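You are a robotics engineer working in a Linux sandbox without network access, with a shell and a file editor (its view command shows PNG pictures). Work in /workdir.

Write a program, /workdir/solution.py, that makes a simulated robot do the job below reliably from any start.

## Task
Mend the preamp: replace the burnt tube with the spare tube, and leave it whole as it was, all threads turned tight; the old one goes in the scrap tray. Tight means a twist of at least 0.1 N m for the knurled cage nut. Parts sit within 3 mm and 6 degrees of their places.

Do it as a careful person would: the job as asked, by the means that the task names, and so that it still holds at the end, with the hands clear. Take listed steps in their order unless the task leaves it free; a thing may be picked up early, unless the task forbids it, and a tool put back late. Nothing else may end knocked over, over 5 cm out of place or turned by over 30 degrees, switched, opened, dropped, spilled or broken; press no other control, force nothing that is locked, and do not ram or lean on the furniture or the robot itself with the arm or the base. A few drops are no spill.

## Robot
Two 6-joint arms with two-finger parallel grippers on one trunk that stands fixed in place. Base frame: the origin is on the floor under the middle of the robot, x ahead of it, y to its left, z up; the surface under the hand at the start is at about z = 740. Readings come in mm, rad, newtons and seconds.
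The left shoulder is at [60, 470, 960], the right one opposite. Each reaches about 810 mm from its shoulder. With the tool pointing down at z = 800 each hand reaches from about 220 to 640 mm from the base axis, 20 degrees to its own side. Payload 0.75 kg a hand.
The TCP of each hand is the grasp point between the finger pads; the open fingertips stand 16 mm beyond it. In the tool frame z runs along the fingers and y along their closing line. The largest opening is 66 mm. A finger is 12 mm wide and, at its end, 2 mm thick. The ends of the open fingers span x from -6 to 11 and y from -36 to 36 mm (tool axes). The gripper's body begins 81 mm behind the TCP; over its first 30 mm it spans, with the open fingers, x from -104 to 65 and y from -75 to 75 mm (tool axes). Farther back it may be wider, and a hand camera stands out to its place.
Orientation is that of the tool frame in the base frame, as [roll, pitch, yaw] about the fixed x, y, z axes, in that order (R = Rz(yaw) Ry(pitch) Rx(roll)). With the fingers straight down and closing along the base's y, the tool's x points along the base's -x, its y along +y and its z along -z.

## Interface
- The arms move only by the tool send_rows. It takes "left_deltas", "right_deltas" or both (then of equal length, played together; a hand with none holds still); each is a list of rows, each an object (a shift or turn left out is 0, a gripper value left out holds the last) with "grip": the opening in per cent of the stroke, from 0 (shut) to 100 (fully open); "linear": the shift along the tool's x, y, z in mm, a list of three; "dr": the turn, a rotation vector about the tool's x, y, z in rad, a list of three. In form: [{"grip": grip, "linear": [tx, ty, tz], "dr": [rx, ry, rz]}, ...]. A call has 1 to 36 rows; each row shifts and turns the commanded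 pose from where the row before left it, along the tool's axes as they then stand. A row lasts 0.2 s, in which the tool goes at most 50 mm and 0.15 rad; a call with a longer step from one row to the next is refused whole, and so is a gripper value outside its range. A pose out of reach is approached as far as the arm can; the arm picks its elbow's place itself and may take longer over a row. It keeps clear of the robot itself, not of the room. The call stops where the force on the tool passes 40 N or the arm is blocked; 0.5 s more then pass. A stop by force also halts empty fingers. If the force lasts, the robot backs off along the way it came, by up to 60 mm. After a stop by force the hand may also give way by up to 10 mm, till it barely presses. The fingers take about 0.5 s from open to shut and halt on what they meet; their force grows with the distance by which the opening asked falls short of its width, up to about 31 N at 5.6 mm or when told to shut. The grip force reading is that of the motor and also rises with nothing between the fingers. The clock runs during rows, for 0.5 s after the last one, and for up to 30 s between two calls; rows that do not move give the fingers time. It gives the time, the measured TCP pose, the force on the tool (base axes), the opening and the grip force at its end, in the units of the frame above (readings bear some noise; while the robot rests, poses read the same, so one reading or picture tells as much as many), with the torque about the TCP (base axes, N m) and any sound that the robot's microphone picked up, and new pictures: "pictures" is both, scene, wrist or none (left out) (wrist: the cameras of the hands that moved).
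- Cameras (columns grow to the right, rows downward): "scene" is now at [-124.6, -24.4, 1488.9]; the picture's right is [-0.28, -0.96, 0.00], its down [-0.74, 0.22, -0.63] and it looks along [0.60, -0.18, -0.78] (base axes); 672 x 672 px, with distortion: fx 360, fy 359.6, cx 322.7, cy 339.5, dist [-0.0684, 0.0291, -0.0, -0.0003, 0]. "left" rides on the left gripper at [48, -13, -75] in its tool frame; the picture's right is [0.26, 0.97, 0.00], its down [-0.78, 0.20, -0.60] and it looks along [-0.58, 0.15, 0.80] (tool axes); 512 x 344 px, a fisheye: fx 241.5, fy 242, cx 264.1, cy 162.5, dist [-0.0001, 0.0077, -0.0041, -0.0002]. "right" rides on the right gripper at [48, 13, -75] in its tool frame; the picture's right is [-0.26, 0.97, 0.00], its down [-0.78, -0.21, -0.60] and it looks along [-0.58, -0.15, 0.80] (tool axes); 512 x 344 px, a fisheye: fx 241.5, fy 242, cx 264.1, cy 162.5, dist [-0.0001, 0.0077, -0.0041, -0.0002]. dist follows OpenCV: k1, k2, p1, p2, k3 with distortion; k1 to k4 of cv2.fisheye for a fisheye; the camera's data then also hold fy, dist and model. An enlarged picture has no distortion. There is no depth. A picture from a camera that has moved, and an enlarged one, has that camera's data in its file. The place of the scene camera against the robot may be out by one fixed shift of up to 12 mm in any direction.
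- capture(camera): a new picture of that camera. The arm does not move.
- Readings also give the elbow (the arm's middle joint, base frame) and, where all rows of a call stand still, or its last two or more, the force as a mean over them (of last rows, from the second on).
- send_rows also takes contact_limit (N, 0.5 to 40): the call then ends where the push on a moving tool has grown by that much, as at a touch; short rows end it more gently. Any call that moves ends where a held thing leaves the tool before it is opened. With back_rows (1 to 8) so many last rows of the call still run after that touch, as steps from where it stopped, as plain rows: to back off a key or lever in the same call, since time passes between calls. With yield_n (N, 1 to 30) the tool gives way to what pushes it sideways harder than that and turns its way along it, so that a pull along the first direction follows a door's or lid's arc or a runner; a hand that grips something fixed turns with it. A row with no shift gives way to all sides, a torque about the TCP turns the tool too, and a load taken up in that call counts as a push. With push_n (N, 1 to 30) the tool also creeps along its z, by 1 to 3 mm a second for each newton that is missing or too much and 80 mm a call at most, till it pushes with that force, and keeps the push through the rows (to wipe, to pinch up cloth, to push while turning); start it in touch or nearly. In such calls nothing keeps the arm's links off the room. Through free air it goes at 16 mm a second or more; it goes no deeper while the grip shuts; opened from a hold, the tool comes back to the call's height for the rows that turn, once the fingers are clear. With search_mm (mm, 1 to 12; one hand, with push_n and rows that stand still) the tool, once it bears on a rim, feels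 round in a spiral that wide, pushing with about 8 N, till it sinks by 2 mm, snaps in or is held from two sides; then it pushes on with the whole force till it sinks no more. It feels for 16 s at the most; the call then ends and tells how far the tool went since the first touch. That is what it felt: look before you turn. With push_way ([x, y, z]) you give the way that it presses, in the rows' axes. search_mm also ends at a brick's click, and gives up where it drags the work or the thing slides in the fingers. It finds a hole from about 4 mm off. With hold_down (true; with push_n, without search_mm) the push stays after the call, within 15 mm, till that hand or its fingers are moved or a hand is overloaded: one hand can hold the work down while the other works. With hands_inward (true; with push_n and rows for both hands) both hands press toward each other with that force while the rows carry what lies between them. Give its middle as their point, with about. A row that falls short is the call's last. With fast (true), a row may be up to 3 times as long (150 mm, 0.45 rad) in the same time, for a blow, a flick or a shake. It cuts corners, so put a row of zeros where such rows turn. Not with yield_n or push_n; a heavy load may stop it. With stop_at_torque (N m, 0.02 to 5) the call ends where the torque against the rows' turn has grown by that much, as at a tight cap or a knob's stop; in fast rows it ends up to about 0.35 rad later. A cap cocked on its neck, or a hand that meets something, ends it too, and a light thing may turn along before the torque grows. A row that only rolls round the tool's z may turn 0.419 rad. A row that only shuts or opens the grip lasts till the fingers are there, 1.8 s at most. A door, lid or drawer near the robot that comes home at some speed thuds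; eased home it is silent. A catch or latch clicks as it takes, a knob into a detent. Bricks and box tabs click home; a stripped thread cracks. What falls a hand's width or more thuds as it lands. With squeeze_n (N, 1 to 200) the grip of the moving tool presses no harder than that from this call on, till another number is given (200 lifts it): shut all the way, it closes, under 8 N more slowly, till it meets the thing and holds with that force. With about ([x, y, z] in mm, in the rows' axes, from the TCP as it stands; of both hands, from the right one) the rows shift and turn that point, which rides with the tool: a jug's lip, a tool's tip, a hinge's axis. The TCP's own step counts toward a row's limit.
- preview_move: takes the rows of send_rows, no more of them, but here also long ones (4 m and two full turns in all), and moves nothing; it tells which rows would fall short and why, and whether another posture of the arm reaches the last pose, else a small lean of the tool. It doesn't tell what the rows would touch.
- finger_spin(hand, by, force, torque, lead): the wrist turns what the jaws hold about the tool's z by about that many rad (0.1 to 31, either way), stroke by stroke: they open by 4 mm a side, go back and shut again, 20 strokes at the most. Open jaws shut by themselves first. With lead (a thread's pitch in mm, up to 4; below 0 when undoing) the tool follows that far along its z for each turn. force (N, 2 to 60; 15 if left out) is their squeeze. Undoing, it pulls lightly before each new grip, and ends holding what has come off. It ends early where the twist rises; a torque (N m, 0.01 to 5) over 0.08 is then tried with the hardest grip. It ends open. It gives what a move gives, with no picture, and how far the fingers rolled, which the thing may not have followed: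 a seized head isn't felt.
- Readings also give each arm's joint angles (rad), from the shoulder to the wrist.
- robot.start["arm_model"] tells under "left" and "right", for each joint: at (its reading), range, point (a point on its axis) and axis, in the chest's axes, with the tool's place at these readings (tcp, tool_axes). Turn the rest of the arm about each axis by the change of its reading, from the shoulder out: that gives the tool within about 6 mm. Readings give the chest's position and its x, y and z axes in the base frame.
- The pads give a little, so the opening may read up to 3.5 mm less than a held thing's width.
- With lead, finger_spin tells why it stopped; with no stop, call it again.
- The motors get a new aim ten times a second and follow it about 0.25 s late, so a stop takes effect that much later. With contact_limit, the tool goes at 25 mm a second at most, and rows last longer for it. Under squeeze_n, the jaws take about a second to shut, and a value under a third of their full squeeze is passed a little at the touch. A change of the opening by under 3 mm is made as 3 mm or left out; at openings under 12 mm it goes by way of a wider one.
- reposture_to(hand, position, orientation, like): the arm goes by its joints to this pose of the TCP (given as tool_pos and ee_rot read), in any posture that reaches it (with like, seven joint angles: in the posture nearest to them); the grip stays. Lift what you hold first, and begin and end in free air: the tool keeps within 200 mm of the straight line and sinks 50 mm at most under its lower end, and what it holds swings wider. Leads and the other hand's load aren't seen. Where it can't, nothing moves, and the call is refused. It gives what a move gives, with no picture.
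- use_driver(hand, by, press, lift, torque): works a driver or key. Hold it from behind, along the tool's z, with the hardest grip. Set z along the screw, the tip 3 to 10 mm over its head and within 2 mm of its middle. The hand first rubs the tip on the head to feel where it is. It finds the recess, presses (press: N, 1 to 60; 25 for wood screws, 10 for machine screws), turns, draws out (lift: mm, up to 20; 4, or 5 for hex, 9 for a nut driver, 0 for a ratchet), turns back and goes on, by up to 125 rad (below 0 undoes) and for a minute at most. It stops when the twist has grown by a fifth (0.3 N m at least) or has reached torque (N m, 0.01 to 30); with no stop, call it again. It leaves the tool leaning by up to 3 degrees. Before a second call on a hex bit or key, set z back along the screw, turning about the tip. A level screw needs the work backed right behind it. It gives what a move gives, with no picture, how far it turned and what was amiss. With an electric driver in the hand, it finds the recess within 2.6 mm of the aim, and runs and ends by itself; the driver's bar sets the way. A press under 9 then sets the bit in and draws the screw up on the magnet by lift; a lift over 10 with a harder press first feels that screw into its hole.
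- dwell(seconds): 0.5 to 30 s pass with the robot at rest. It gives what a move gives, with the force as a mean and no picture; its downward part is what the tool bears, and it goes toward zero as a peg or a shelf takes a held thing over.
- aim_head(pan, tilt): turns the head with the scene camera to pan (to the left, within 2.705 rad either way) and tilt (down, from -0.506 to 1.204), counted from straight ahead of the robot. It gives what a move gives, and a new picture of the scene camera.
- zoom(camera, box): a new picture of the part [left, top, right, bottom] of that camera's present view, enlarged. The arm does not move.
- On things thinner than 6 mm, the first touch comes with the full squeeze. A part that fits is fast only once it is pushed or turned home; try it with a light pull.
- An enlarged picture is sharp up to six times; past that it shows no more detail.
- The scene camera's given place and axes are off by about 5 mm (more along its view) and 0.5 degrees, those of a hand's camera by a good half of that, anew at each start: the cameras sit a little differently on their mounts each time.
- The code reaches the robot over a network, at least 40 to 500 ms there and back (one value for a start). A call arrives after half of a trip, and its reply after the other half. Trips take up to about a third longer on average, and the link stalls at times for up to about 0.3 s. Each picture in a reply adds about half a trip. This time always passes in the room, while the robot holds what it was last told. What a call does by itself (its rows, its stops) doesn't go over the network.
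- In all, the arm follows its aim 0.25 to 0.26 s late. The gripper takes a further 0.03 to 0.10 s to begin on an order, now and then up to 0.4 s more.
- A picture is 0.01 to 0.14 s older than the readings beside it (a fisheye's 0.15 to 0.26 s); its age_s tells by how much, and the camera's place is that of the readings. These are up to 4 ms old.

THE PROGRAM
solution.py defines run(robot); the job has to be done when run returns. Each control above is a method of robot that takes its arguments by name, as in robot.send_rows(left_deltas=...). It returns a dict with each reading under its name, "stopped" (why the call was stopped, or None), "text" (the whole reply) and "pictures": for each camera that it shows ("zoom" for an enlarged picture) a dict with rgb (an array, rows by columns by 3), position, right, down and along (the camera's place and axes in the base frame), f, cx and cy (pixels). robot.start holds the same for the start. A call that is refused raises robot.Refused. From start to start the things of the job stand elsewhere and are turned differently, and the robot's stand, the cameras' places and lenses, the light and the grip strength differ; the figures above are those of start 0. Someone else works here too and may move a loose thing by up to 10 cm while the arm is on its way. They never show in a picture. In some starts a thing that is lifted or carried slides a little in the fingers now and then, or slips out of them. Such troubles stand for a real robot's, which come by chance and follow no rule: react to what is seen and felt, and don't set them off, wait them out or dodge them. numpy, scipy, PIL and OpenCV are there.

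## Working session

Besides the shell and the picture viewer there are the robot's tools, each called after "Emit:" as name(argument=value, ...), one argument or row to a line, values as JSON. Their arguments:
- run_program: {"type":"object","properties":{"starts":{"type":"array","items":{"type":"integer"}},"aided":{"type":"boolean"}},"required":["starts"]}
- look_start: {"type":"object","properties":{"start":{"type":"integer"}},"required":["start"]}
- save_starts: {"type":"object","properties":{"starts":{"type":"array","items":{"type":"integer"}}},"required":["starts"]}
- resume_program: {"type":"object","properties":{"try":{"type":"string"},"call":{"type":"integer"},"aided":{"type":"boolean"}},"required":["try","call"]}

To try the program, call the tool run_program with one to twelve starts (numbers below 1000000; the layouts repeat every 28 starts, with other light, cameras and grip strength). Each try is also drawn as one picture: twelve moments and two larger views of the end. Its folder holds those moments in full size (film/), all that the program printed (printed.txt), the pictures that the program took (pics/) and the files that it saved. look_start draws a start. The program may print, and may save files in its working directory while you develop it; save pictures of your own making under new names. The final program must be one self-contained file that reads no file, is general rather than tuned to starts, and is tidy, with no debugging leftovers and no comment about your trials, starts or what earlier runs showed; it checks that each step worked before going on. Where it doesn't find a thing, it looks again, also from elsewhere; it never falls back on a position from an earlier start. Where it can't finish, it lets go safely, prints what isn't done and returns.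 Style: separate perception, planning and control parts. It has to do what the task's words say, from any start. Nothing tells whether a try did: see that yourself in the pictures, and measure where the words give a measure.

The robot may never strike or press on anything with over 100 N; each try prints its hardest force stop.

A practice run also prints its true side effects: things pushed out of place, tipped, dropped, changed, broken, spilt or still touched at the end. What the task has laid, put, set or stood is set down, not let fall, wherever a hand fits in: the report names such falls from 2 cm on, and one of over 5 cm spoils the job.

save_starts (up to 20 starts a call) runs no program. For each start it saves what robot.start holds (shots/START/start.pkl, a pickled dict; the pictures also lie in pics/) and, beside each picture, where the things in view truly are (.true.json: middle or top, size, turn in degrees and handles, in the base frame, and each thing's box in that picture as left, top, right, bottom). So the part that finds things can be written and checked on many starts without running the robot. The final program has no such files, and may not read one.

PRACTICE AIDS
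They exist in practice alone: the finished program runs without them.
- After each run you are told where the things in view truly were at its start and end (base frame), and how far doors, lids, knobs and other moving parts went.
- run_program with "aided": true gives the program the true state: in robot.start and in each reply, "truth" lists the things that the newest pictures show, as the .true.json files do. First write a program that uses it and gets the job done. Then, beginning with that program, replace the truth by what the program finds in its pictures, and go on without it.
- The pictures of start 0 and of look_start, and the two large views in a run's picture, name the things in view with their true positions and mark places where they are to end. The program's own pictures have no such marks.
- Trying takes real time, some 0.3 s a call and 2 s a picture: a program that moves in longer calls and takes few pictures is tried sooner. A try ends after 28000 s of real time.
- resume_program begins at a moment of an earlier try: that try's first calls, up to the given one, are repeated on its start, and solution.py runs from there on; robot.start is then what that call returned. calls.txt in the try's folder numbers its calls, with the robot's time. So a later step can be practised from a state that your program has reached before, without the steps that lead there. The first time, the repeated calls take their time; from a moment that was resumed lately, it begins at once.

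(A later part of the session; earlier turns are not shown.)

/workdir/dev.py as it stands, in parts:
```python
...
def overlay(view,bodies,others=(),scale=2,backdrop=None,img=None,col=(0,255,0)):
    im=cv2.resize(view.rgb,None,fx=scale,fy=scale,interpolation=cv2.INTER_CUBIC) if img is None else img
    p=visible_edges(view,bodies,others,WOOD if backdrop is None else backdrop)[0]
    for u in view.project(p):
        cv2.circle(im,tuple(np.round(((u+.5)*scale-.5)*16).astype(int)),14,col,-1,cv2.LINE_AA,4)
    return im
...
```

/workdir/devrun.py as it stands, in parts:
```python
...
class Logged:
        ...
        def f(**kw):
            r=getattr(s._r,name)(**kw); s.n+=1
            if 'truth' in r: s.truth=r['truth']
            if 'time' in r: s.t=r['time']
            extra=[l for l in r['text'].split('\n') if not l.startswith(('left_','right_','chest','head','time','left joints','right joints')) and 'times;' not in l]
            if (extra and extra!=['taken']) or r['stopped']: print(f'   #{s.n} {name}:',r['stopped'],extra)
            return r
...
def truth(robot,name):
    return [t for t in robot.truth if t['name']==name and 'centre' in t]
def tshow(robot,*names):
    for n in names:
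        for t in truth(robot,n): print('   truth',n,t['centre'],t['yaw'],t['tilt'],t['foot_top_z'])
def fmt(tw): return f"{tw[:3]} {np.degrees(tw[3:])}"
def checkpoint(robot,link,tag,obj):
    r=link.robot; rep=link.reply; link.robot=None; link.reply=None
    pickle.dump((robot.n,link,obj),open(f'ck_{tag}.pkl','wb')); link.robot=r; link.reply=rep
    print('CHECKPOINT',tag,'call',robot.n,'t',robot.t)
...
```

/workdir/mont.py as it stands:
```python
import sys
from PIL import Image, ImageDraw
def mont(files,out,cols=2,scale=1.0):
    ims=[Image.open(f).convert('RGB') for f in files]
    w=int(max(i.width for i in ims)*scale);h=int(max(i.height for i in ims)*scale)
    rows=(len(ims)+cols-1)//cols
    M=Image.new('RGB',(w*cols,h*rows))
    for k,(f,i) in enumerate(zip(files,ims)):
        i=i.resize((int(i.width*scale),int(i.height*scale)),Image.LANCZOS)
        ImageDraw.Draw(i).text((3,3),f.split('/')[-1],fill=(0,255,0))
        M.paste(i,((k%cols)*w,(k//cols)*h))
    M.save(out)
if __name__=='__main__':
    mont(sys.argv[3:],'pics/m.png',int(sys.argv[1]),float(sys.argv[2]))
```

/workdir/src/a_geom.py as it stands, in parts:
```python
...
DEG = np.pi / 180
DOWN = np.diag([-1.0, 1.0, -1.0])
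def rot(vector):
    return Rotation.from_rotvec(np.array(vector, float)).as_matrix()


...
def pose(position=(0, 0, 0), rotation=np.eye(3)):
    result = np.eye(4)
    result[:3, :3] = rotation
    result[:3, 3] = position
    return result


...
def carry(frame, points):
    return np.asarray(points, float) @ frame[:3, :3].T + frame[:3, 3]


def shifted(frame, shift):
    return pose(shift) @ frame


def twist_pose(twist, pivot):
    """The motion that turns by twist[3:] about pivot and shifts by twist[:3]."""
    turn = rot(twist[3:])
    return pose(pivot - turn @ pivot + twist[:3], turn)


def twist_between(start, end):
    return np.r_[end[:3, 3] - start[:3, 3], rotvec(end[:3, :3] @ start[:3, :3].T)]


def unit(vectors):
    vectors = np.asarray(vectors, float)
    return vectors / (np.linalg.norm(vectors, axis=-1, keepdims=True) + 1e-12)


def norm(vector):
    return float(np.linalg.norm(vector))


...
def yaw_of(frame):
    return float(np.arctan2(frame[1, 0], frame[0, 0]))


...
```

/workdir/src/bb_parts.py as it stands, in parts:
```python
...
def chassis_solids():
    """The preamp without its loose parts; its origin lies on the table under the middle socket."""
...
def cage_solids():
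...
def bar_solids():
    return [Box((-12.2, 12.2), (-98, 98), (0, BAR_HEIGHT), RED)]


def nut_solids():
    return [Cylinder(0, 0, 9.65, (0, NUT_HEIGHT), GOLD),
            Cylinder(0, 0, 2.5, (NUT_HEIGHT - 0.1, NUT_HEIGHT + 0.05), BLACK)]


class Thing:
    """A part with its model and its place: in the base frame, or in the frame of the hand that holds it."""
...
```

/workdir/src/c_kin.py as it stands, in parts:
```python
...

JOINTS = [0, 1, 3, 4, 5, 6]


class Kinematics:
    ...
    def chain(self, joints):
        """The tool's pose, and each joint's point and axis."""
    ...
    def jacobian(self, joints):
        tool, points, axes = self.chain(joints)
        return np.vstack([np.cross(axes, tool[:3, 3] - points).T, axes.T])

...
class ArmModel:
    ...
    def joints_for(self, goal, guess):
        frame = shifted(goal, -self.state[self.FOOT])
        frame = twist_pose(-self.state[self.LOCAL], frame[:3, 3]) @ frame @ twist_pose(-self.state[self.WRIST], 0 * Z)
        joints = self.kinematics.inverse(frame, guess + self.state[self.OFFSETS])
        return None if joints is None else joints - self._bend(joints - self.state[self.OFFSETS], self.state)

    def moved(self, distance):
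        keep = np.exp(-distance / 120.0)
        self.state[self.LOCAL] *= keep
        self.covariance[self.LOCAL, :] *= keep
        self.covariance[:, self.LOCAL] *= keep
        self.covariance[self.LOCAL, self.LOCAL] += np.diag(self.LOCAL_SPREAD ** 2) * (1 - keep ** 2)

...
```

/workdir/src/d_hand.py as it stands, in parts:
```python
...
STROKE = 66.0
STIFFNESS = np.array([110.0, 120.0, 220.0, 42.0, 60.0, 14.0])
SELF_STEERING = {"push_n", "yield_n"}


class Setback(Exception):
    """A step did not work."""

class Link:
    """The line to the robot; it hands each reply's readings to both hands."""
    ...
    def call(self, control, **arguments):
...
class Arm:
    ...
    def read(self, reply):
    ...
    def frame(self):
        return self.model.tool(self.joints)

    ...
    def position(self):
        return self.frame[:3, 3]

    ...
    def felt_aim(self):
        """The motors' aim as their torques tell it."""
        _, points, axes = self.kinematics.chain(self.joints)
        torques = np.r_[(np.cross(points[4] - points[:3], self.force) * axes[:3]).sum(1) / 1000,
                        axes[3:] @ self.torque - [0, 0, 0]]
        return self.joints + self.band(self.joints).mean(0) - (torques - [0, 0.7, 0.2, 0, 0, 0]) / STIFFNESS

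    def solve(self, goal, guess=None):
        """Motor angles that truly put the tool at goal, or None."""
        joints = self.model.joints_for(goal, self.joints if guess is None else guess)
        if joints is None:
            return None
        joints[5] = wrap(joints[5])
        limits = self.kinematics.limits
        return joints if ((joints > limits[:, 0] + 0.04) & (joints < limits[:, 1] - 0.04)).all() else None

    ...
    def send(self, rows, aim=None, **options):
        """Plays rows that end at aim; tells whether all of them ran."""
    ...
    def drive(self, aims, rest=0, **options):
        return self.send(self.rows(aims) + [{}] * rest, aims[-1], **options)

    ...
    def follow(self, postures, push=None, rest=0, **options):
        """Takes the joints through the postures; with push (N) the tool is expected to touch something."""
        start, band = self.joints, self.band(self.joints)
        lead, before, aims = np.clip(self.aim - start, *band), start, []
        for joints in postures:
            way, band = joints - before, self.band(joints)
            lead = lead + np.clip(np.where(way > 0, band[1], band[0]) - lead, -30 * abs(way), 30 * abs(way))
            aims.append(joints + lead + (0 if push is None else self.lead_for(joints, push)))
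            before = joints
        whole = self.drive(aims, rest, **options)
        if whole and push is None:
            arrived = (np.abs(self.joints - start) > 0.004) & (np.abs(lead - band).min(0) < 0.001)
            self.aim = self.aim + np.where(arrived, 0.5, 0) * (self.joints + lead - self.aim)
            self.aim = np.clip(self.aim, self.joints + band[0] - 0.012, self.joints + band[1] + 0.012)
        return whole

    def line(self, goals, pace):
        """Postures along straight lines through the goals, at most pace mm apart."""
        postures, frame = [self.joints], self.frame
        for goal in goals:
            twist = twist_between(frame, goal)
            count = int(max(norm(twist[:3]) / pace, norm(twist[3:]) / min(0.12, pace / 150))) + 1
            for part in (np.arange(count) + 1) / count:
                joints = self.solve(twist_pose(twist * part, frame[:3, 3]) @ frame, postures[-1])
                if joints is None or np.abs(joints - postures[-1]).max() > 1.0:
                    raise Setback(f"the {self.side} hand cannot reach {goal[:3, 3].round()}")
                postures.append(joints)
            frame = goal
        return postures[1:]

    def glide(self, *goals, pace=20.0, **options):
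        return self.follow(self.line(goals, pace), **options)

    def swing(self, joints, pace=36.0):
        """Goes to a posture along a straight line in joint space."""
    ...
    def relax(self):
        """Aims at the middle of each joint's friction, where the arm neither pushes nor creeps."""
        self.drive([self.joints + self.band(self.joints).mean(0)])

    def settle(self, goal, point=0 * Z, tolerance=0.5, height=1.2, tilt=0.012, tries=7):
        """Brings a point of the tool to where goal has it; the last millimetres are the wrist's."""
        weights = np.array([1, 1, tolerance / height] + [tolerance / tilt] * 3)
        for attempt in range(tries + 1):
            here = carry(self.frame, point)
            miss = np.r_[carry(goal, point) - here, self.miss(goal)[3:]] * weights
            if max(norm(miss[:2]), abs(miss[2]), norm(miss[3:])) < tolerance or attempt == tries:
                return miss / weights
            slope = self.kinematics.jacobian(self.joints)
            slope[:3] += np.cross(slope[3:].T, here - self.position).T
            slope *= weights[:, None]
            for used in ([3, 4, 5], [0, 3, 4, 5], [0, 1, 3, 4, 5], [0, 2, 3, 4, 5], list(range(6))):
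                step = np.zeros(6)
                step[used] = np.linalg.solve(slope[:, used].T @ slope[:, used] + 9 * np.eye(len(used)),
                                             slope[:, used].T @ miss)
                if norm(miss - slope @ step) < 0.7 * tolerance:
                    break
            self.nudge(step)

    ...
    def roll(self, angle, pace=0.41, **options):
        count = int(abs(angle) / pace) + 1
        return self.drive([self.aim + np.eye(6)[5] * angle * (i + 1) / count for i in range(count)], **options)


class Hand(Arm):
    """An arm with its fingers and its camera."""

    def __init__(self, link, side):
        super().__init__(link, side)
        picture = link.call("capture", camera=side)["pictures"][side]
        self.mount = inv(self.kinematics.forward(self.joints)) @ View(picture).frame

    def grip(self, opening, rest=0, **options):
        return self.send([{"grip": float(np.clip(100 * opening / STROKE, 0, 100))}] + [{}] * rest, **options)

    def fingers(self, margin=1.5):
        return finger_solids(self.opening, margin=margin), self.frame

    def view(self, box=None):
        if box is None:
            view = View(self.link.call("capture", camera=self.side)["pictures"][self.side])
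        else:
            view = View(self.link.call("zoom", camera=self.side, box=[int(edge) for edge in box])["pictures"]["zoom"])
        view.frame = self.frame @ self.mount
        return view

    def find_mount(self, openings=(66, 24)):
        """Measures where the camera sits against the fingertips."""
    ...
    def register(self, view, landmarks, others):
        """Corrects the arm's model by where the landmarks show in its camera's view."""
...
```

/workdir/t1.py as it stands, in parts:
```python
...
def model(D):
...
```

Emit:
run_program(
  starts=[1],
  aided=true,
)

```text
start 1: the program ran to its end; ended at 122 s after 82 calls; force stops 0; side effects: pa nut0 is still touched; picture: runs/013_start1/film.png
truly, at the start (base frame, mm): clamp bar middle [407.0, 60.0, 868.0], turned -90.0 degrees; tube cage middle [407.0, 60.0, 841.0], turned -90.0 degrees; left tube middle [407.0, 107.0, 830.0], turned -90.0 degrees; spare tube middle [347.0, 368.0, 754.0], turned -138.0 degrees; right tube middle [407.0, 13.0, 830.0], turned -90.0 degrees; knurled cage nut middle [407.0, 148.0, 881.0], turned -90.0 degrees; knurled cage nut middle [407.0, -28.0, 881.0], turned -90.0 degrees; burnt tube middle [407.0, 60.0, 830.0], turned -90.0 degrees; scrap tray top [455.0, -174.0, 744.0], turned -77.0 degrees; tube stand middle [418.0, 239.0, 749.0], turned -53.0 degrees; tube preamp middle [445.0, 60.0, 811.0], turned -90.0 degrees; scrap tray middle [455.0, -174.0, 753.0], turned -77.0 degrees; preamp leaflet middle [717.0, 111.0, 873.0], turned -71.0 degrees
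truly, at the end (base frame, mm): clamp bar middle [408.0, 60.0, 868.0], turned -91.0 degrees; tube cage middle [408.0, 60.0, 841.0], turned -91.0 degrees; left tube middle [409.0, 107.0, 830.0], turned -91.0 degrees; spare tube middle [347.0, 368.0, 754.0], turned -138.0 degrees; right tube middle [408.0, 13.0, 830.0], turned -91.0 degrees; knurled cage nut middle [407.0, 147.0, 923.0], turned -38.0 degrees; knurled cage nut middle [407.0, -28.0, 881.0], turned -91.0 degrees; burnt tube middle [408.0, 60.0, 830.0], turned -91.0 degrees; scrap tray top [455.0, -174.0, 744.0], turned -77.0 degrees; tube preamp middle [446.0, 60.0, 811.0], turned -91.0 degrees; tube stand middle [418.0, 239.0, 749.0], turned -53.0 degrees; preamp leaflet middle [717.0, 111.0, 873.0], turned -71.0 degrees; scrap tray middle [455.0, -174.0, 753.0], turned -77.0 degrees
  0.17 -0.03] 2.7869733048533485 56.8
rise 0.04795813870816801 [ -2.8   2.2 -16.1]
look 44 239 0.64 [ 0.15  0.26 -0.29] [ 0.11  0.19 -0.1 ]
   truth knurled cage nut [407.0, 148.0, 883.0] -169.0 0 [877.0, 889.0]
   truth knurled cage nut [407.0, -28.0, 881.0] -90.0 0 [875.0, 887.0]
grip 18.2 32.5 [-1.15  0.71 -1.48] [  1.24  -0.55 139.7 ] 65.2
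turned 18.2 [-0.3   1.42 -2.05] [  1.67  -0.47 179.88] [0.14 0.3  0.  ] 2.791104147160192 68.7
rise 0.03416748509368972 [ -1.9   2.  -22.5]
look 51 241 0.62 [ 0.21  0.1  -0.28] [ 0.06  0.04 -0.06]
   truth knurled cage nut [407.0, 148.0, 884.0] 153.0 0 [878.0, 890.0]
   truth knurled cage nut [407.0, -28.0, 881.0] -90.0 0 [875.0, 887.0]
grip 18.4 32.4 [-1.97  1.15 -2.63] [  1.08  -0.2  139.96] 77.3
turned 18.2 [-0.47  2.11 -3.16] [  -1.35    0.3  -179.98] [-0.23 -0.04  0.  ] 2.7909730897381917 80.9
rise -0.024625905899256395 [  3.   -2.8 -17.9]
look 58 241 0.6 [ 0.08  0.33 -0.03] [ 0.03  0.   -0.05]
   truth knurled cage nut [407.0, 148.0, 884.0] 116.0 0 [878.0, 890.0]
   truth knurled cage nut [407.0, -28.0, 881.0] -90.0 0 [875.0, 887.0]
grip 18.4 33.1 [-1.78  1.51 -3.34] [  0.98   0.03 139.64] 89.4
turned 18.4 [-0.66  2.56 -4.06] [  1.26   0.14 179.52] [-0.08  0.12 -0.04] 2.79802534114059 93.0
rise -0.09160142447262842 [ -4.2   3.7 -18.6]
look 65 244 0.63 [0.29 0.24 0.  ] [-0.   -0.04 -0.07]
   truth knurled cage nut [406.0, 148.0, 885.0] 75.0 0 [879.0, 891.0]
   truth knurled cage nut [407.0, -28.0, 881.0] -90.0 0 [875.0, 887.0]
grip 18.0 32.9 [-2.81  1.51 -5.19] [  0.93   0.35 139.78] 101.5
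turned 17.8 [-1.98  3.83 -5.37] [  0.45   0.63 179.76] [ 0.3   0.06 -0.11] 2.795922458010757 105.1
rise 0.23009714100635392 [ -4.9   4.  -19. ]
look 72 242 0.61 [ 0.33  0.55 -0.03] [ 0.01 -0.01 -0.04]
   truth knurled cage nut [406.0, 147.0, 886.0] 32.0 0 [880.0, 892.0]
   truth knurled cage nut [407.0, -29.0, 881.0] -90.0 0 [875.0, 887.0]
grip 17.6 33.1 [-3.04  2.2  -5.09] [  0.52   0.86 139.76] 113.7
turned 17.6 [-3.58  3.67 -6.03] [ -0.14   1.32 179.48] [-0.02 -0.05 -0.04] 2.797626669736381 117.4
rise 5.635629084980451 [-1.   2.1 -9. ]
look 79 254 0.62 [-1.82 -0.18  0.19] [0.15 0.14 0.13]
   truth knurled cage nut [408.0, 148.0, 893.0] -38.0 1 [886.0, 899.0]
   truth knurled cage nut [407.0, -28.0, 881.0] -91.0 0 [875.0, 887.0]
look 81 285 0.63 [-0.1  -0.29 -0.1 ] [ 0.02 -0.05  0.09]
   truth knurled cage nut [407.0, 147.0, 923.0] -38.0 1 [917.0, 929.0]
   truth knurled cage nut [407.0, -28.0, 881.0] -91.0 0 [875.0, 887.0]
```

```bash
cd /workdir && sed -n 14,26p runs/013_start1/printed.txt | cut -c1-300; ls runs/013_start1/pics | tail -8;  python3 mont.py 2 0.8 runs/013_start1/look044.jpg runs/013_start1/look072.jpg runs/013_start1/look081.jpg $(ls runs/013_start1/pics/*zoom.png | tail -1)
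```

```text
down [ 0.06 -0.17  1.01] [-0.29 -0.16  0.05] [ 0.75  0.51  1.4  -0.02  1.27 -0.35]
CHECKPOINT nut call 31 t 37.2
rolled [ 0.03 -0.    0.65] [  0.74  -0.44 139.34] [ 0.75  0.51  1.4  -0.02  1.27 -2.78]
look 33 246 0.71 [ 0.2   0.07 -0.11] [0.24 0.27 0.06]
rolled [-0.17 -0.07  0.77] [  0.96  -0.86 139.28]
grip 18.2 33.2 [-0.16  0.17  0.65] [  0.97  -0.8  139.97] 41.2
turned 18.0 [-0.11  0.09 -0.12] [  1.53  -0.6  179.88] [-0.03  0.16  0.03] 2.788784371722349 44.8
rise -0.012713969157971405 [  2.1  -1.4 -14.6]
look 37 239 0.68 [-0.15  0.03 -0.39] [ 0.16  0.32 -0.06]
   truth knurled cage nut [407.0, 148.0, 882.0] -131.0 0 [876.0, 888.0]
   truth knurled cage nut [407.0, -28.0, 881.0] -90.0 0 [875.0, 887.0]
grip 18.2 32.7 [-0.5   0.59 -0.36] [  1.25  -0.66 139.84] 53.3
turned 18.2 [-0.1   0.55 -0.79] [  -1.67    0.62 -179.93] [ 0.    0.17 -0.03] 2.7869733048533485 56.8
090_left.json
090_left.png
099_left.json
099_left.png
101_left.json
101_left.png
102_zoom.json
102_zoom.png
```

View /workdir/pics/m.png

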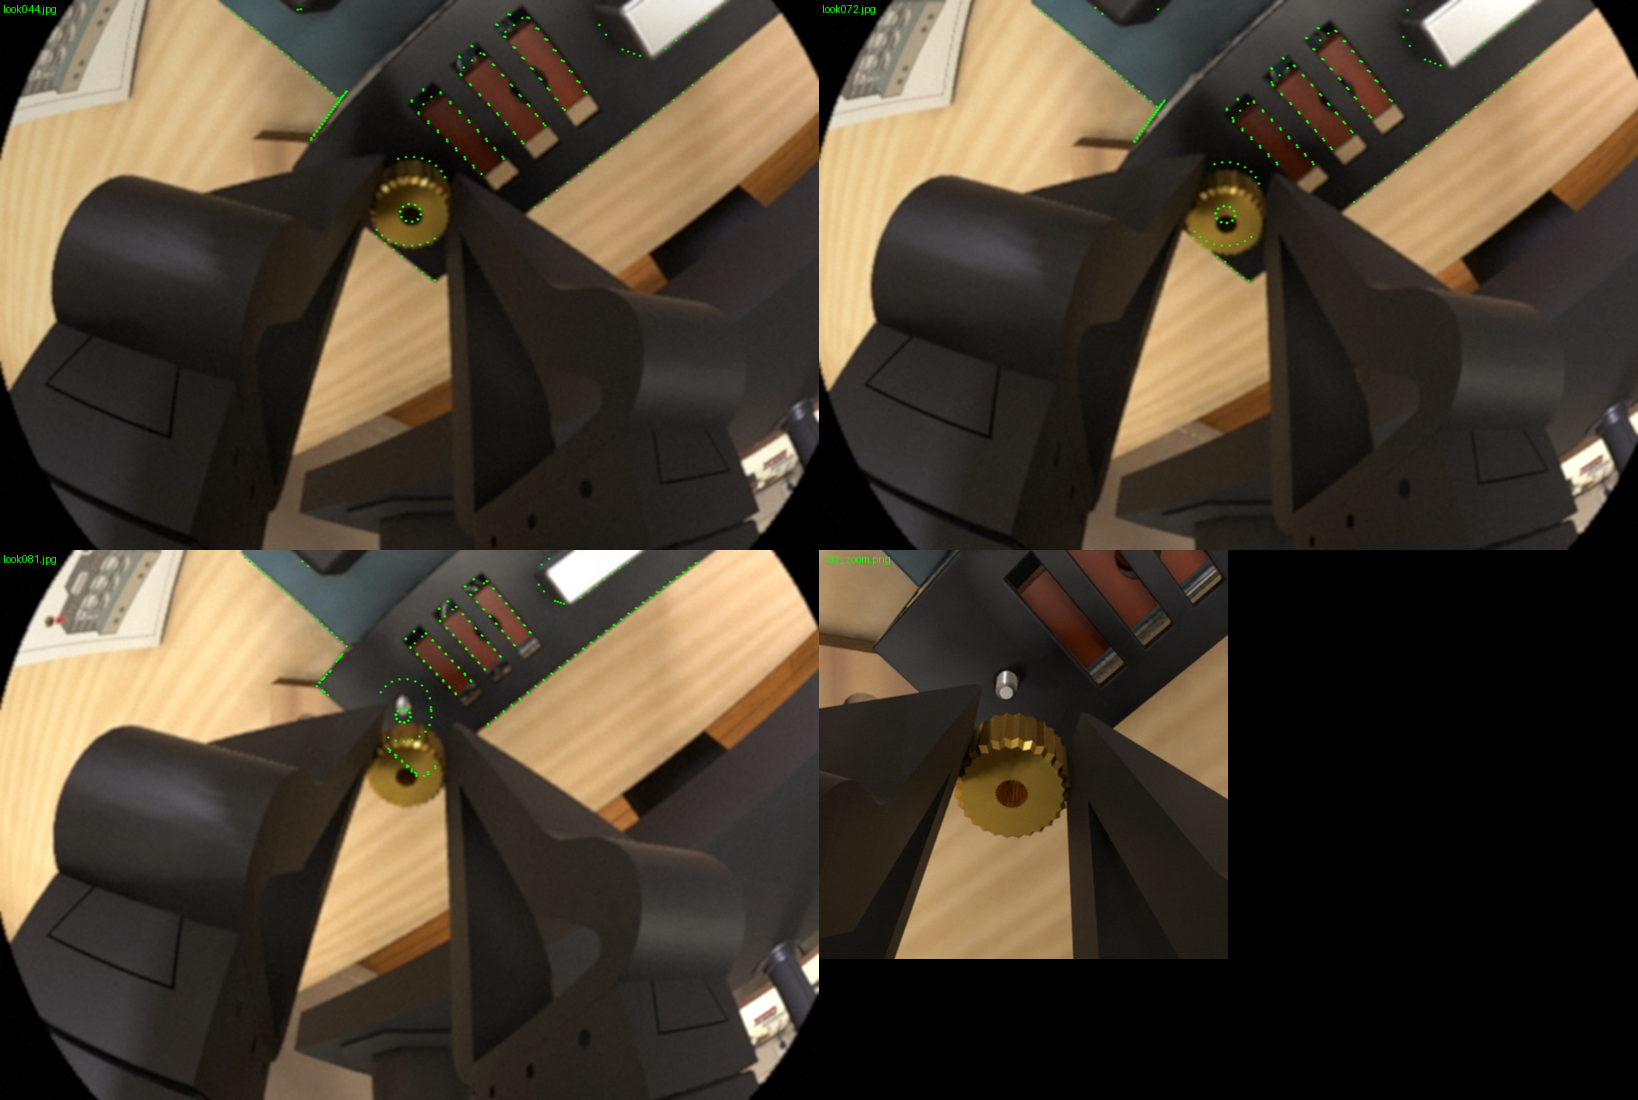

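```bash
cd /workdir
cat > solution.py <<'EOF'
import sys; sys.path.insert(0,'/workdir')
from devrun import *
def run(robot):
    robot=Logged(robot); link=Link(robot)
    L,R=Hand(link,'left'),Hand(link,'right')
    R.swing(R.solve(pose((280,-330,1050),DOWN)))
    print(L.kinematics.limits, L.kinematics.points)
    q=np.array([0.4,0.55,0.8,0,1.7,0]); L.swing(q); print(L.position)
    for e in (0.7,0.6,0.5,0.4,0.3,0.2,0.1,0.2,0.3,0.4,0.5,0.6,0.7):
        qq=q+np.array([0,-.5,1,0,-.5,0])*(e-0.8)
        ok=L.follow([L.joints+(qq-L.joints)*(i+1)/2 for i in range(2)]); print(e,ok,L.joints,L.position,L.force,round(norm(L.force),1),(L.aim-L.joints)*1000)
    for e in (0.3,0.7,0.2,0.8):
        qq=q+np.array([0,-.5,1,0,-.5,0])*(e-0.8)
        ok=L.follow([L.joints+(qq-L.joints)*(i+1)/4 for i in range(4)]); print(e,ok,L.joints,L.position,L.force,round(norm(L.force),1),(L.aim-L.joints)*1000)
    t=robot.t; L.roll(2.5); print(robot.t-t,L.joints[5])
    try:
        t=robot.t; link.call('send_rows',left_deltas=[{'dr':[0,0,1.2]}]*4,fast=True); print(robot.t-t,L.joints[5])
    except Setback as e: print(e)
EOF
```

```text
(no output)
```

Emit:
run_program(
  starts=[1],
)

```text
start 1: the program ran to its end; ended at 28 s after 23 calls; force stops 0; side effects: none; picture: runs/014_start1/film.png
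truly, at the start (base frame, mm): clamp bar middle [407.0, 60.0, 868.0], turned -90.0 degrees; tube cage middle [407.0, 60.0, 841.0], turned -90.0 degrees; left tube middle [407.0, 107.0, 830.0], turned -90.0 degrees; spare tube middle [347.0, 368.0, 754.0], turned -138.0 degrees; right tube middle [407.0, 13.0, 830.0], turned -90.0 degrees; knurled cage nut middle [407.0, 148.0, 881.0], turned -90.0 degrees; knurled cage nut middle [407.0, -28.0, 881.0], turned -90.0 degrees; burnt tube middle [407.0, 60.0, 830.0], turned -90.0 degrees; scrap tray top [455.0, -174.0, 744.0], turned -77.0 degrees; tube stand middle [418.0, 239.0, 749.0], turned -53.0 degrees; tube preamp middle [445.0, 60.0, 811.0], turned -90.0 degrees; scrap tray middle [455.0, -174.0, 753.0], turned -77.0 degrees; preamp leaflet middle [717.0, 111.0, 873.0], turned -71.0 degrees
truly, at the end (base frame, mm): clamp bar middle [407.0, 60.0, 868.0], turned -90.0 degrees; tube cage middle [407.0, 60.0, 841.0], turned -90.0 degrees; left tube middle [407.0, 107.0, 830.0], turned -90.0 degrees; spare tube middle [347.0, 368.0, 754.0], turned -138.0 degrees; right tube middle [407.0, 13.0, 830.0], turned -90.0 degrees; knurled cage nut middle [407.0, 148.0, 881.0], turned -90.0 degrees; knurled cage nut middle [407.0, -28.0, 881.0], turned -90.0 degrees; burnt tube middle [407.0, 60.0, 830.0], turned -90.0 degrees; scrap tray top [455.0, -174.0, 744.0], turned -77.0 degrees; tube stand middle [418.0, 239.0, 749.0], turned -53.0 degrees; preamp leaflet middle [717.0, 111.0, 873.0], turned -71.0 degrees; tube preamp middle [445.0, 60.0, 811.0], turned -90.0 degrees; scrap tray middle [455.0, -174.0, 753.0], turned -77.0 degrees
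4]]
[ 537.66  269.25 1040.4 ]
0.7 True [0.4  0.6  0.71 0.   1.75 0.  ] [ 544.18  264.8  1041.41] [-16.2   7.4  -5.7] 18.7 [  2.74  -2.79 -16.17   2.48   4.05  -5.94]
0.6 True [ 0.4   0.65  0.6  -0.    1.8  -0.  ] [ 551.08  262.61 1045.43] [-28.5  12.1 -14.7] 34.3 [  2.57  -2.75 -14.53  -0.66   5.28  -1.53]
0.5 True [0.4  0.69 0.51 0.   1.84 0.  ] [ 554.94  259.92 1048.14] [-28.6  11.1 -13. ] 33.3 [  2.54   0.09 -19.09   1.95   7.82   2.57]
0.4 True [0.4  0.73 0.45 0.   1.87 0.  ] [ 558.25  258.99 1048.7 ] [-26.4  10.4 -13.5] 31.4 [  2.86   7.91 -24.5   -4.27  15.5   -5.95]
0.3 True [ 0.4   0.82  0.25 -0.    1.97 -0.  ] [ 562.55  257.95 1055.82] [-8.5  3.8 -2.3] 9.6 [  2.88 -11.99  13.72  -0.52  -5.07  -2.44]
0.2 True [ 0.4   0.85  0.26 -0.    1.96  0.01] [ 564.99  256.6  1033.06] [ 7.8 -3.  -2.6] 8.8 [  2.49  -4.59 -24.5    5.02  15.5    1.36]
0.1 True [0.4  0.81 0.24 0.   1.97 0.  ] [ 560.28  258.17 1062.9 ] [-7.   3.5 -2.9] 8.3 [  2.1    9.5  -24.5    3.43  15.5   -5.96]
0.2 True [ 0.4   0.86  0.22  0.    1.99 -0.  ] [ 562.7   257.4  1042.44] [ 4.6 -3.5 -2. ] 6.1 [ -2.77  -5.17 -24.01   1.34   8.64  -2.38]
0.3 True [ 0.4   0.78  0.31 -0.    1.94 -0.  ] [ 559.81  258.73 1061.92] [11.3 -4.1 -0.9] 12.1 [  2.91 -35.28  -1.07   0.93  -1.33   5.67]
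0.4 True [ 0.4   0.73  0.44 -0.    1.88 -0.  ] [ 556.51  259.56 1052.62] [13.1 -5.   1.2] 14.1 [  1.94 -34.03 -17.57   1.47   3.6    4.47]
0.5 True [ 0.4   0.69  0.5  -0.    1.85  0.  ] [ 555.55  261.74 1055.52] [ 31.9 -13.5  14.5] 37.6 [ -1.96 -41.39   4.52   4.44  -4.68   2.16]
0.6 True [ 0.4   0.65  0.58 -0.    1.81 -0.  ] [ 551.28  262.52 1051.28] [ 32.  -12.8  13.5] 37.0 [  3.15 -46.96  11.98   3.75  -9.88  -2.25]
0.7 True [ 0.4   0.6   0.69 -0.    1.76 -0.  ] [ 545.22  264.99 1045.46] [ 30.  -12.5  12.5] 34.8 [  3.02 -47.4    8.54   3.71  -9.53   5.71]
0.3 True [ 0.4   0.79  0.33 -0.    1.94  0.  ] [ 560.21  257.99 1048.65] [-18.1   8.6  -7.9] 21.5 [  1.87   1.36 -24.5    3.73   8.86   3.94]
0.7 True [0.4  0.6  0.7  0.   1.75 0.  ] [ 545.37  266.31 1043.32] [ 28.7 -12.4  11. ] 33.1 [ -1.64 -46.46   3.27   1.59  -6.79  -0.8 ]
0.2 True [ 0.4   0.81  0.26 -0.01  1.96  0.  ] [ 562.08  257.2  1055.95] [0.2 0.3 4.3] 4.3 [  1.04   9.5  -24.5    0.98  15.5   -5.98]
0.8 True [ 0.4   0.54  0.82  0.    1.69 -0.  ] [ 536.8   268.04 1038.84] [ 28.2 -11.9   9.6] 32.1 [ -3.31 -41.01  -6.9    2.85  -0.12  -2.95]
2.099999999999998 2.485043034695479
the robot refused send_rows: row 1 steps farther than a row can; nothing moved
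```

```bash
cd /workdir && cat runs/014_start1/printed.txt | cut -c1-300 | head -24
```

```text
[[-3.05  3.05]
 [-1.82  1.22]
 [ 0.03  3.11]
 [-3.05  3.05]
 [-1.83  2.2 ]
 [-3.05  3.05]] [[  60.1  469.8  911.9]
 [  60.1  469.8  959.9]
 [ 133.1  407.5 1250.3]
 [ 285.   277.7 1242.2]
 [ 361.   212.9 1238.1]
 [ 360.2  213.6 1133.4]]
[ 537.66  269.25 1040.4 ]
0.7 True [0.4  0.6  0.71 0.   1.75 0.  ] [ 544.18  264.8  1041.41] [-16.2   7.4  -5.7] 18.7 [  2.74  -2.79 -16.17   2.48   4.05  -5.94]
0.6 True [ 0.4   0.65  0.6  -0.    1.8  -0.  ] [ 551.08  262.61 1045.43] [-28.5  12.1 -14.7] 34.3 [  2.57  -2.75 -14.53  -0.66   5.28  -1.53]
0.5 True [0.4  0.69 0.51 0.   1.84 0.  ] [ 554.94  259.92 1048.14] [-28.6  11.1 -13. ] 33.3 [  2.54   0.09 -19.09   1.95   7.82   2.57]
0.4 True [0.4  0.73 0.45 0.   1.87 0.  ] [ 558.25  258.99 1048.7 ] [-26.4  10.4 -13.5] 31.4 [  2.86   7.91 -24.5   -4.27  15.5   -5.95]
0.3 True [ 0.4   0.82  0.25 -0.    1.97 -0.  ] [ 562.55  257.95 1055.82] [-8.5  3.8 -2.3] 9.6 [  2.88 -11.99  13.72  -0.52  -5.07  -2.44]
0.2 True [ 0.4   0.85  0.26 -0.    1.96  0.01] [ 564.99  256.6  1033.06] [ 7.8 -3.  -2.6] 8.8 [  2.49  -4.59 -24.5    5.02  15.5    1.36]
0.1 True [0.4  0.81 0.24 0.   1.97 0.  ] [ 560.28  258.17 1062.9 ] [-7.   3.5 -2.9] 8.3 [  2.1    9.5  -24.5    3.43  15.5   -5.96]
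0.2 True [ 0.4   0.86  0.22  0.    1.99 -0.  ] [ 562.7   257.4  1042.44] [ 4.6 -3.5 -2. ] 6.1 [ -2.77  -5.17 -24.01   1.34   8.64  -2.38]
0.3 True [ 0.4   0.78  0.31 -0.    1.94 -0.  ] [ 559.81  258.73 1061.92] [11.3 -4.1 -0.9] 12.1 [  2.91 -35.28  -1.07   0.93  -1.33   5.67]
0.4 True [ 0.4   0.73  0.44 -0.    1.88 -0.  ] [ 556.51  259.56 1052.62] [13.1 -5.   1.2] 14.1 [  1.94 -34.03 -17.57   1.47   3.6    4.47]
0.5 True [ 0.4   0.69  0.5  -0.    1.85  0.  ] [ 555.55  261.74 1055.52] [ 31.9 -13.5  14.5] 37.6 [ -1.96 -41.39   4.52   4.44  -4.68   2.16]
0.6 True [ 0.4   0.65  0.58 -0.    1.81 -0.  ] [ 551.28  262.52 1051.28] [ 32.  -12.8  13.5] 37.0 [  3.15 -46.96  11.98   3.75  -9.88  -2.25]
```

```bash
cd /workdir
python3 - <<'EOF'
s=open('/workdir/src/d_hand.py').read()
s=s.replace('''SELF_STEERING = {"push_n", "yield_n"}
''','''SELF_STEERING = {"push_n", "yield_n"}
STRETCH = np.array([0, -0.5, 1, 0, -0.5, 0])
ROLL = np.eye(6)[5]
ELBOW_LEAST, ELBOW_EASY = 0.42, 0.72
''')
s=s.replace('''    def solve(self, goal, guess=None):
        """Motor angles that truly put the tool at goal, or None."""
        joints = self.model.joints_for(goal, self.joints if guess is None else guess)
''','''    def within_reach(self, goal, elbow=ELBOW_LEAST):
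        """The goal, leaned about the grasp point as far as is needed to keep the elbow bent."""
        shoulder, span = self.model.span(elbow)
        for _ in range(6):
            arm = carry(goal, -HAND_LENGTH * Z) - shoulder
            axis = np.cross(goal[:3, 2], unit(arm))
            if norm(arm) < span + 0.01 or norm(axis) < 0.2:
                break
            goal = twist_pose(np.r_[0, 0, 0, axis * (norm(arm) - span) / HAND_LENGTH / (axis @ axis)], goal[:3, 3]) @ goal
        return goal

    def solve(self, goal, guess=None):
        """Motor angles that truly put the tool at goal, or None."""
        joints = self.model.joints_for(self.within_reach(goal), self.joints if guess is None else guess)
''')
s=s.replace('''        if whole and push is None:
            arrived =''','''        if whole and push is None:
            self.forgive_stretch()
            arrived =''')
s=s.replace('''    def line(self, goals, pace):''','''    def forgive_stretch(self):
        """The robot solves a nearly stretched arm loosely; the elbow shows by how much."""
        lead, band = (self.aim - self.joints)[2], self.band(self.joints)[:, 2]
        self.aim = self.aim - STRETCH * (lead - np.clip(lead, *band))

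    def line(self, goals, pace):''')
old=s[s.index("    def settle(self"):s.index("class Hand(Arm)")]
new='''    def correction(self, goal, point, tolerances):
        """What is amiss, and the step of the fewest and finest joints that mends it (None when all is well)."""
        across, height, tilt = tolerances
        weights = across / np.array([across, across, height, tilt, tilt, tilt])
        here, goal = carry(self.frame, point), self.within_reach(goal)
        miss = np.r_[carry(goal, point) - here, self.miss(goal)[3:]] * weights
        slope = self.kinematics.jacobian(self.joints)
        slope[:3] += np.cross(slope[3:].T, here - self.position).T
        slope *= weights[:, None]
        choices = [[3, 4, 5], [0, 3, 4, 5], [0, 1, 3, 4, 5], [0, 2, 3, 4, 5], [0, 1, 2, 3, 4, 5]]
        stretched = self.joints[2] < ELBOW_EASY - 0.1 and norm(miss[3:]) < 3 * across
        if max(norm(miss[:2]), abs(miss[2]), 0 if stretched else norm(miss[3:])) < across:
            return miss / weights, None
        for used in choices[:3] if stretched else choices:
            step = np.zeros(6)
            step[used] = np.linalg.solve(slope[:, used].T @ slope[:, used] + 9 * np.eye(len(used)),
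                                         slope[:, used].T @ miss)
            if norm(miss - slope @ step) < 0.7 * across:
                break
        return miss / weights, step

    def settle(self, goal, point=0 * Z, across=0.5, height=1.2, tilt=0.012, tries=7):
        """Brings a point of the tool to where goal has it; the last millimetres are the wrist's."""
        for attempt in range(tries + 1):
            miss, step = self.correction(goal, point, (across, height, tilt))
            if step is None or attempt == tries:
                return miss
            start, band = self.joints, self.band(self.joints)
            moving = np.abs(step) > 0.0008
            lead = np.where(moving, np.where(step > 0, band[1], band[0]), band.mean(0))
            if self.drive([start + step * moving + lead], rest=1):
                self.forgive_stretch()
                self.aim = self.aim + np.where(moving, 0.6, 0) * np.clip(self.joints + lead - self.aim, -0.012, 0.012)

    def roll(self, angle, pace=0.41, first=(), **options):
        """Turns the last joint alone, all others relaxed; first are rows to play before."""
        relaxed = self.joints + self.band(self.joints).mean(0)
        count = int(abs(angle) / pace) + 1
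        aims = [relaxed + ROLL * angle * i / count for i in range(count + 1)]
        rows = self.rows(aims)
        return self.send(rows[:1] + list(first) + rows[1:], aims[-1], **options)


def grip_row(opening):
    return {"grip": float(np.clip(100 * opening / STROKE, 0, 100))}


'''
s=s.replace(old,new)
s=s.replace('''self.send([{"grip": float(np.clip(100 * opening / STROKE, 0, 100))}] + [{}] * rest, **options)''','''self.send([grip_row(opening)] + [{}] * rest, **options)''')
s=s.replace("axes[3:] @ self.torque - [0, 0, 0]]","axes[3:] @ self.torque]")
open('/workdir/src/d_hand.py','w').write(s)
s=open('/workdir/src/c_kin.py').read()
s=s.replace("JOINTS = [0, 1, 3, 4, 5, 6]\n","JOINTS = [0, 1, 3, 4, 5, 6]\nHAND_LENGTH = 200.0\n")
s=s.replace('''    def moved(self, distance):''','''    def span(self, elbow):
        """Where the shoulder is, and how far the wrist is from it at this reading of the elbow."""
        points = self.kinematics.chain(np.array([0, 0, elbow + self.state[2], 0, 0, 0]))[1]
        return points[1] + self.state[self.FOOT] + self.state[self.LOCAL][:3], norm(points[4] - points[1])

    def moved(self, distance):''')
open('/workdir/src/c_kin.py','w').write(s)
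s=open('/workdir/src/a_geom.py').read()
s+='''
def upright(position, yaw, pitch=0.0):
    """A tool pose that points down, turned by yaw and then leaned by pitch about its closing line."""
    return pose(position, rot(Z * yaw) @ DOWN @ rot(Y * pitch))

'''
open('/workdir/src/a_geom.py','w').write(s)
EOF
cat > solution.py <<'EOF'
import sys; sys.path.insert(0,'/workdir')
from devrun import *
def run(robot):
    robot=Logged(robot); link=Link(robot)
    L,R=Hand(link,'left'),Hand(link,'right')
    c=truth(robot,'burnt tube')[0]['centre']; P=pose((c[0],c[1],740))
    ch=Thing('chassis',chassis_solids(),P); cage=Thing('cage',cage_solids(),shifted(P,Z*CAGE_FOOT)); bar=Thing('bar',bar_solids(),shifted(P,Z*BAR_FOOT))
    nuts=[Thing('nut',nut_solids(),shifted(P,[0,s*88,NUT_FOOT])) for s in (1,-1)]
    marks=[ch,cage,bar]+nuts
    def look(H):
        v=H.view(); b=H.frame; f=H.register(v,[m.body for m in marks],[]); print('look',robot.n,f.count,round(f.support,2),fmt(twist_between(b,H.frame)))
        cv2.imwrite(f'look{robot.n:03}.jpg',overlay(v,[m.body for m in marks],[H.fingers()])[:,:,::-1]); return v
    def home(H): H.swing(H.solve(upright((280,330*H.sign,1050),0)))
    home(L)
    for H,nut,spot in ((R,nuts[1],(290,-120)),(L,nuts[0],(290,180))):
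        s=H.sign; n=nut.frame[:3,3]
        H.swing(H.solve(upright((300,330*s,900),0)))
        m0=H.mount.copy(); print(H.find_mount(),fmt(twist_between(m0,H.mount))); H.grip(30)
        for p,yaw in ((n+[-20,0,100],-45*s),(n+[0,0,70],60*s),(n+[0,0,50],-60*s)):
            G=upright(p,yaw*DEG); H.swing(H.solve(G)); print('swing',fmt(H.miss(G)),H.joints); H.relax(); look(H)
        G=upright(n+Z*17,-60*s*DEG)
        H.glide(shifted(G,16*Z),pace=8);print('glide',fmt(H.miss(shifted(G,16*Z))))
        k=robot.n; print('settle',fmt(H.settle(shifted(G,16*Z),across=1,height=4)),robot.n-k)
        look(H)
        H.glide(G,pace=4); print('down',fmt(H.miss(G)))
        k=robot.n; print('settle',fmt(H.settle(G)),robot.n-k,H.joints)
        checkpoint(robot,link,'nut'+H.side,marks)
        for k in range(10):
            H.roll(-2.8-H.joints[5],first=[grip_row(28)])
            G=upright(n+Z*(17+.9*k),yaw_of(H.frame@pose(0*Z,DOWN)))
            j=robot.n; print('settle',fmt(H.settle(G,across=.9,height=1.5,tilt=.02)),robot.n-j)
            ok=H.roll(5.6,first=[grip_row(0)],squeeze_n=30); print('turned',ok,H.opening,H.position-G[:3,3],robot.t)
            z=H.position[2]; H.glide(shifted(H.frame,6*Z),pace=3,push=0*Z); rise=H.position[2]-z; print('rise',round(rise,1),H.force)
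            if k%2==0 or rise>3: look(H); tshow(robot,'knurled cage nut')
            if rise>3 or not ok: break
        marks.remove(nut)
        H.glide(shifted(H.frame,30*Z),pace=8); look(H); H.view((180,60,340,200)); tshow(robot,'knurled cage nut')
        G=upright((*spot,740+16.5),yaw_of(H.frame@pose(0*Z,DOWN)))
        H.swing(H.solve(upright((*spot,930),yaw_of(H.frame@pose(0*Z,DOWN))))); H.glide(shifted(G,12*Z)); H.glide(shifted(G,-3*Z),pace=4,push=0*Z); print('set',fmt(H.miss(G)),H.force)
        H.relax(); H.grip(32); H.glide(shifted(G,60*Z)); H.view(); tshow(robot,'knurled cage nut'); H.glide(shifted(G,180*Z),pace=36); home(H)
    checkpoint(robot,link,'nutsoff',marks)
EOF
```

```text
(no output)
```

Emit:
run_program(
  starts=[2],
  aided=true,
)

```text
start 2: the program crashed; ended at 130 s after 96 calls; force stops 1, the hardest at 40 N; side effects: none; picture: runs/015_start2/film.png
truly, at the start (base frame, mm): clamp bar middle [457.0, 60.0, 868.0], turned -90.0 degrees; tube cage middle [457.0, 60.0, 841.0], turned -90.0 degrees; left tube middle [457.0, 107.0, 830.0], turned -90.0 degrees; spare tube middle [441.0, 367.0, 754.0], turned 161.0 degrees; right tube middle [457.0, 13.0, 830.0], turned -90.0 degrees; knurled cage nut middle [457.0, 148.0, 881.0], turned -90.0 degrees; knurled cage nut middle [457.0, -28.0, 881.0], turned -90.0 degrees; burnt tube middle [457.0, 60.0, 830.0], turned -90.0 degrees; scrap tray top [490.0, -153.0, 744.0], turned -123.0 degrees; tube stand middle [424.0, 235.0, 749.0], turned -60.0 degrees; scrap tray middle [490.0, -153.0, 753.0], turned -123.0 degrees; tube preamp middle [495.0, 60.0, 811.0], turned -90.0 degrees
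truly, at the end (base frame, mm): clamp bar middle [458.0, 60.0, 868.0], turned -89.0 degrees; tube cage middle [458.0, 60.0, 841.0], turned -89.0 degrees; left tube middle [457.0, 107.0, 830.0], turned -89.0 degrees; spare tube middle [441.0, 367.0, 754.0], turned 161.0 degrees; right tube middle [459.0, 13.0, 830.0], turned -89.0 degrees; knurled cage nut middle [456.0, 148.0, 884.0], turned 124.0 degrees; knurled cage nut middle [460.0, -28.0, 881.0], turned -125.0 degrees; burnt tube middle [458.0, 60.0, 830.0], turned -89.0 degrees; scrap tray top [490.0, -153.0, 744.0], turned -123.0 degrees; tube preamp middle [496.0, 61.0, 811.0], turned -89.0 degrees; tube stand middle [424.0, 235.0, 749.0], turned -60.0 degrees; preamp leaflet middle [736.0, 49.0, 873.0], turned -103.0 degrees; scrap tray middle [490.0, -153.0, 753.0], turned -123.0 degrees
: 1, the hardest at 40 N']
   #82 send_rows: None ['stops so far: 1, the hardest at 40 N']
   #83 send_rows: None ['stops so far: 1, the hardest at 40 N']
   #84 send_rows: None ['stops so far: 1, the hardest at 40 N']
   #85 send_rows: None ['stops so far: 1, the hardest at 40 N']
   #86 send_rows: None ['stops so far: 1, the hardest at 40 N']
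settle [ 0.01 -0.28  1.14] [0.19 0.21 0.01] 7
   #87 send_rows: None ['stops so far: 1, the hardest at 40 N']
turned True 18.2 [-0.36 -0.39 -0.87] 116.8
   #88 send_rows: None ['stops so far: 1, the hardest at 40 N']
rise 1.2 [-11.4   9.7 -20.1]
look 89 242 0.63 [ 1.    0.07 -0.51] [ 0.09  0.06 -0.13]
   truth knurled cage nut [457.0, 148.0, 884.0] 159.0 0 [878.0, 890.0]
   truth knurled cage nut [460.0, -28.0, 881.0] -125.0 0 [875.0, 887.0]
   #90 send_rows: None ['stops so far: 1, the hardest at 40 N']
settle [ 0.31  0.23 -0.18] [ 0.02 -0.02 -0.  ] 0
   #91 send_rows: None ['stops so far: 1, the hardest at 40 N']
turned True 18.2 [-0.79 -0.38  0.93] 126.5
   #92 send_rows: None ['stops so far: 1, the hardest at 40 N']
rise 3.1 [ -7.9   6.8 -16.6]
look 93 249 0.63 [ 0.46 -0.01 -0.3 ] [ 0.04 -0.05 -0.08]
   truth knurled cage nut [457.0, 148.0, 884.0] 124.0 0 [878.0, 890.0]
   truth knurled cage nut [460.0, -28.0, 881.0] -125.0 0 [875.0, 887.0]
   #94 send_rows: stopped in row 4 (left hand): the held thing left the tool; the commanded pose is now the measured one ['stops so far: 1, the hardest at 40 N', 'stopped in row 4 (left hand): the held thing left the tool; the commanded pose is now the measured one']
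look 95 244 0.74 [ 0.53 -0.42 -0.14] [-0.11 -0.13 -0.07]
   truth knurled cage nut [456.0, 148.0, 884.0] 124.0 0 [878.0, 890.0]
   truth knurled cage nut [460.0, -28.0, 881.0] -125.0 0 [875.0, 887.0]
Traceback (most recent call last):
  File "solution.py", line 39, in run
    H.swing(H.solve(upright((*spot,930),yaw_of(H.frame@pose(0*Z,DOWN))))); H.glide(shifted(G,12*Z)); H.glide(shifted(G,-3*Z),pace=4,push=0*Z); print('set',fmt(H.miss(G)),H.force)
    ~~~~~~~^^^^^^^^^^^^^^^^^^^^^^^^^^^^^^^^^^^^^^^^^^^^^^^^^^^^^^^^^^^^^^
  File "/workdir/src/d_hand.py", line 187, in swing
    way = joints - self.joints
          ~~~~~~~^~~~~~~~~~~~~
TypeError: unsupported operand type(s) for -: 'NoneType' and 'float'
```

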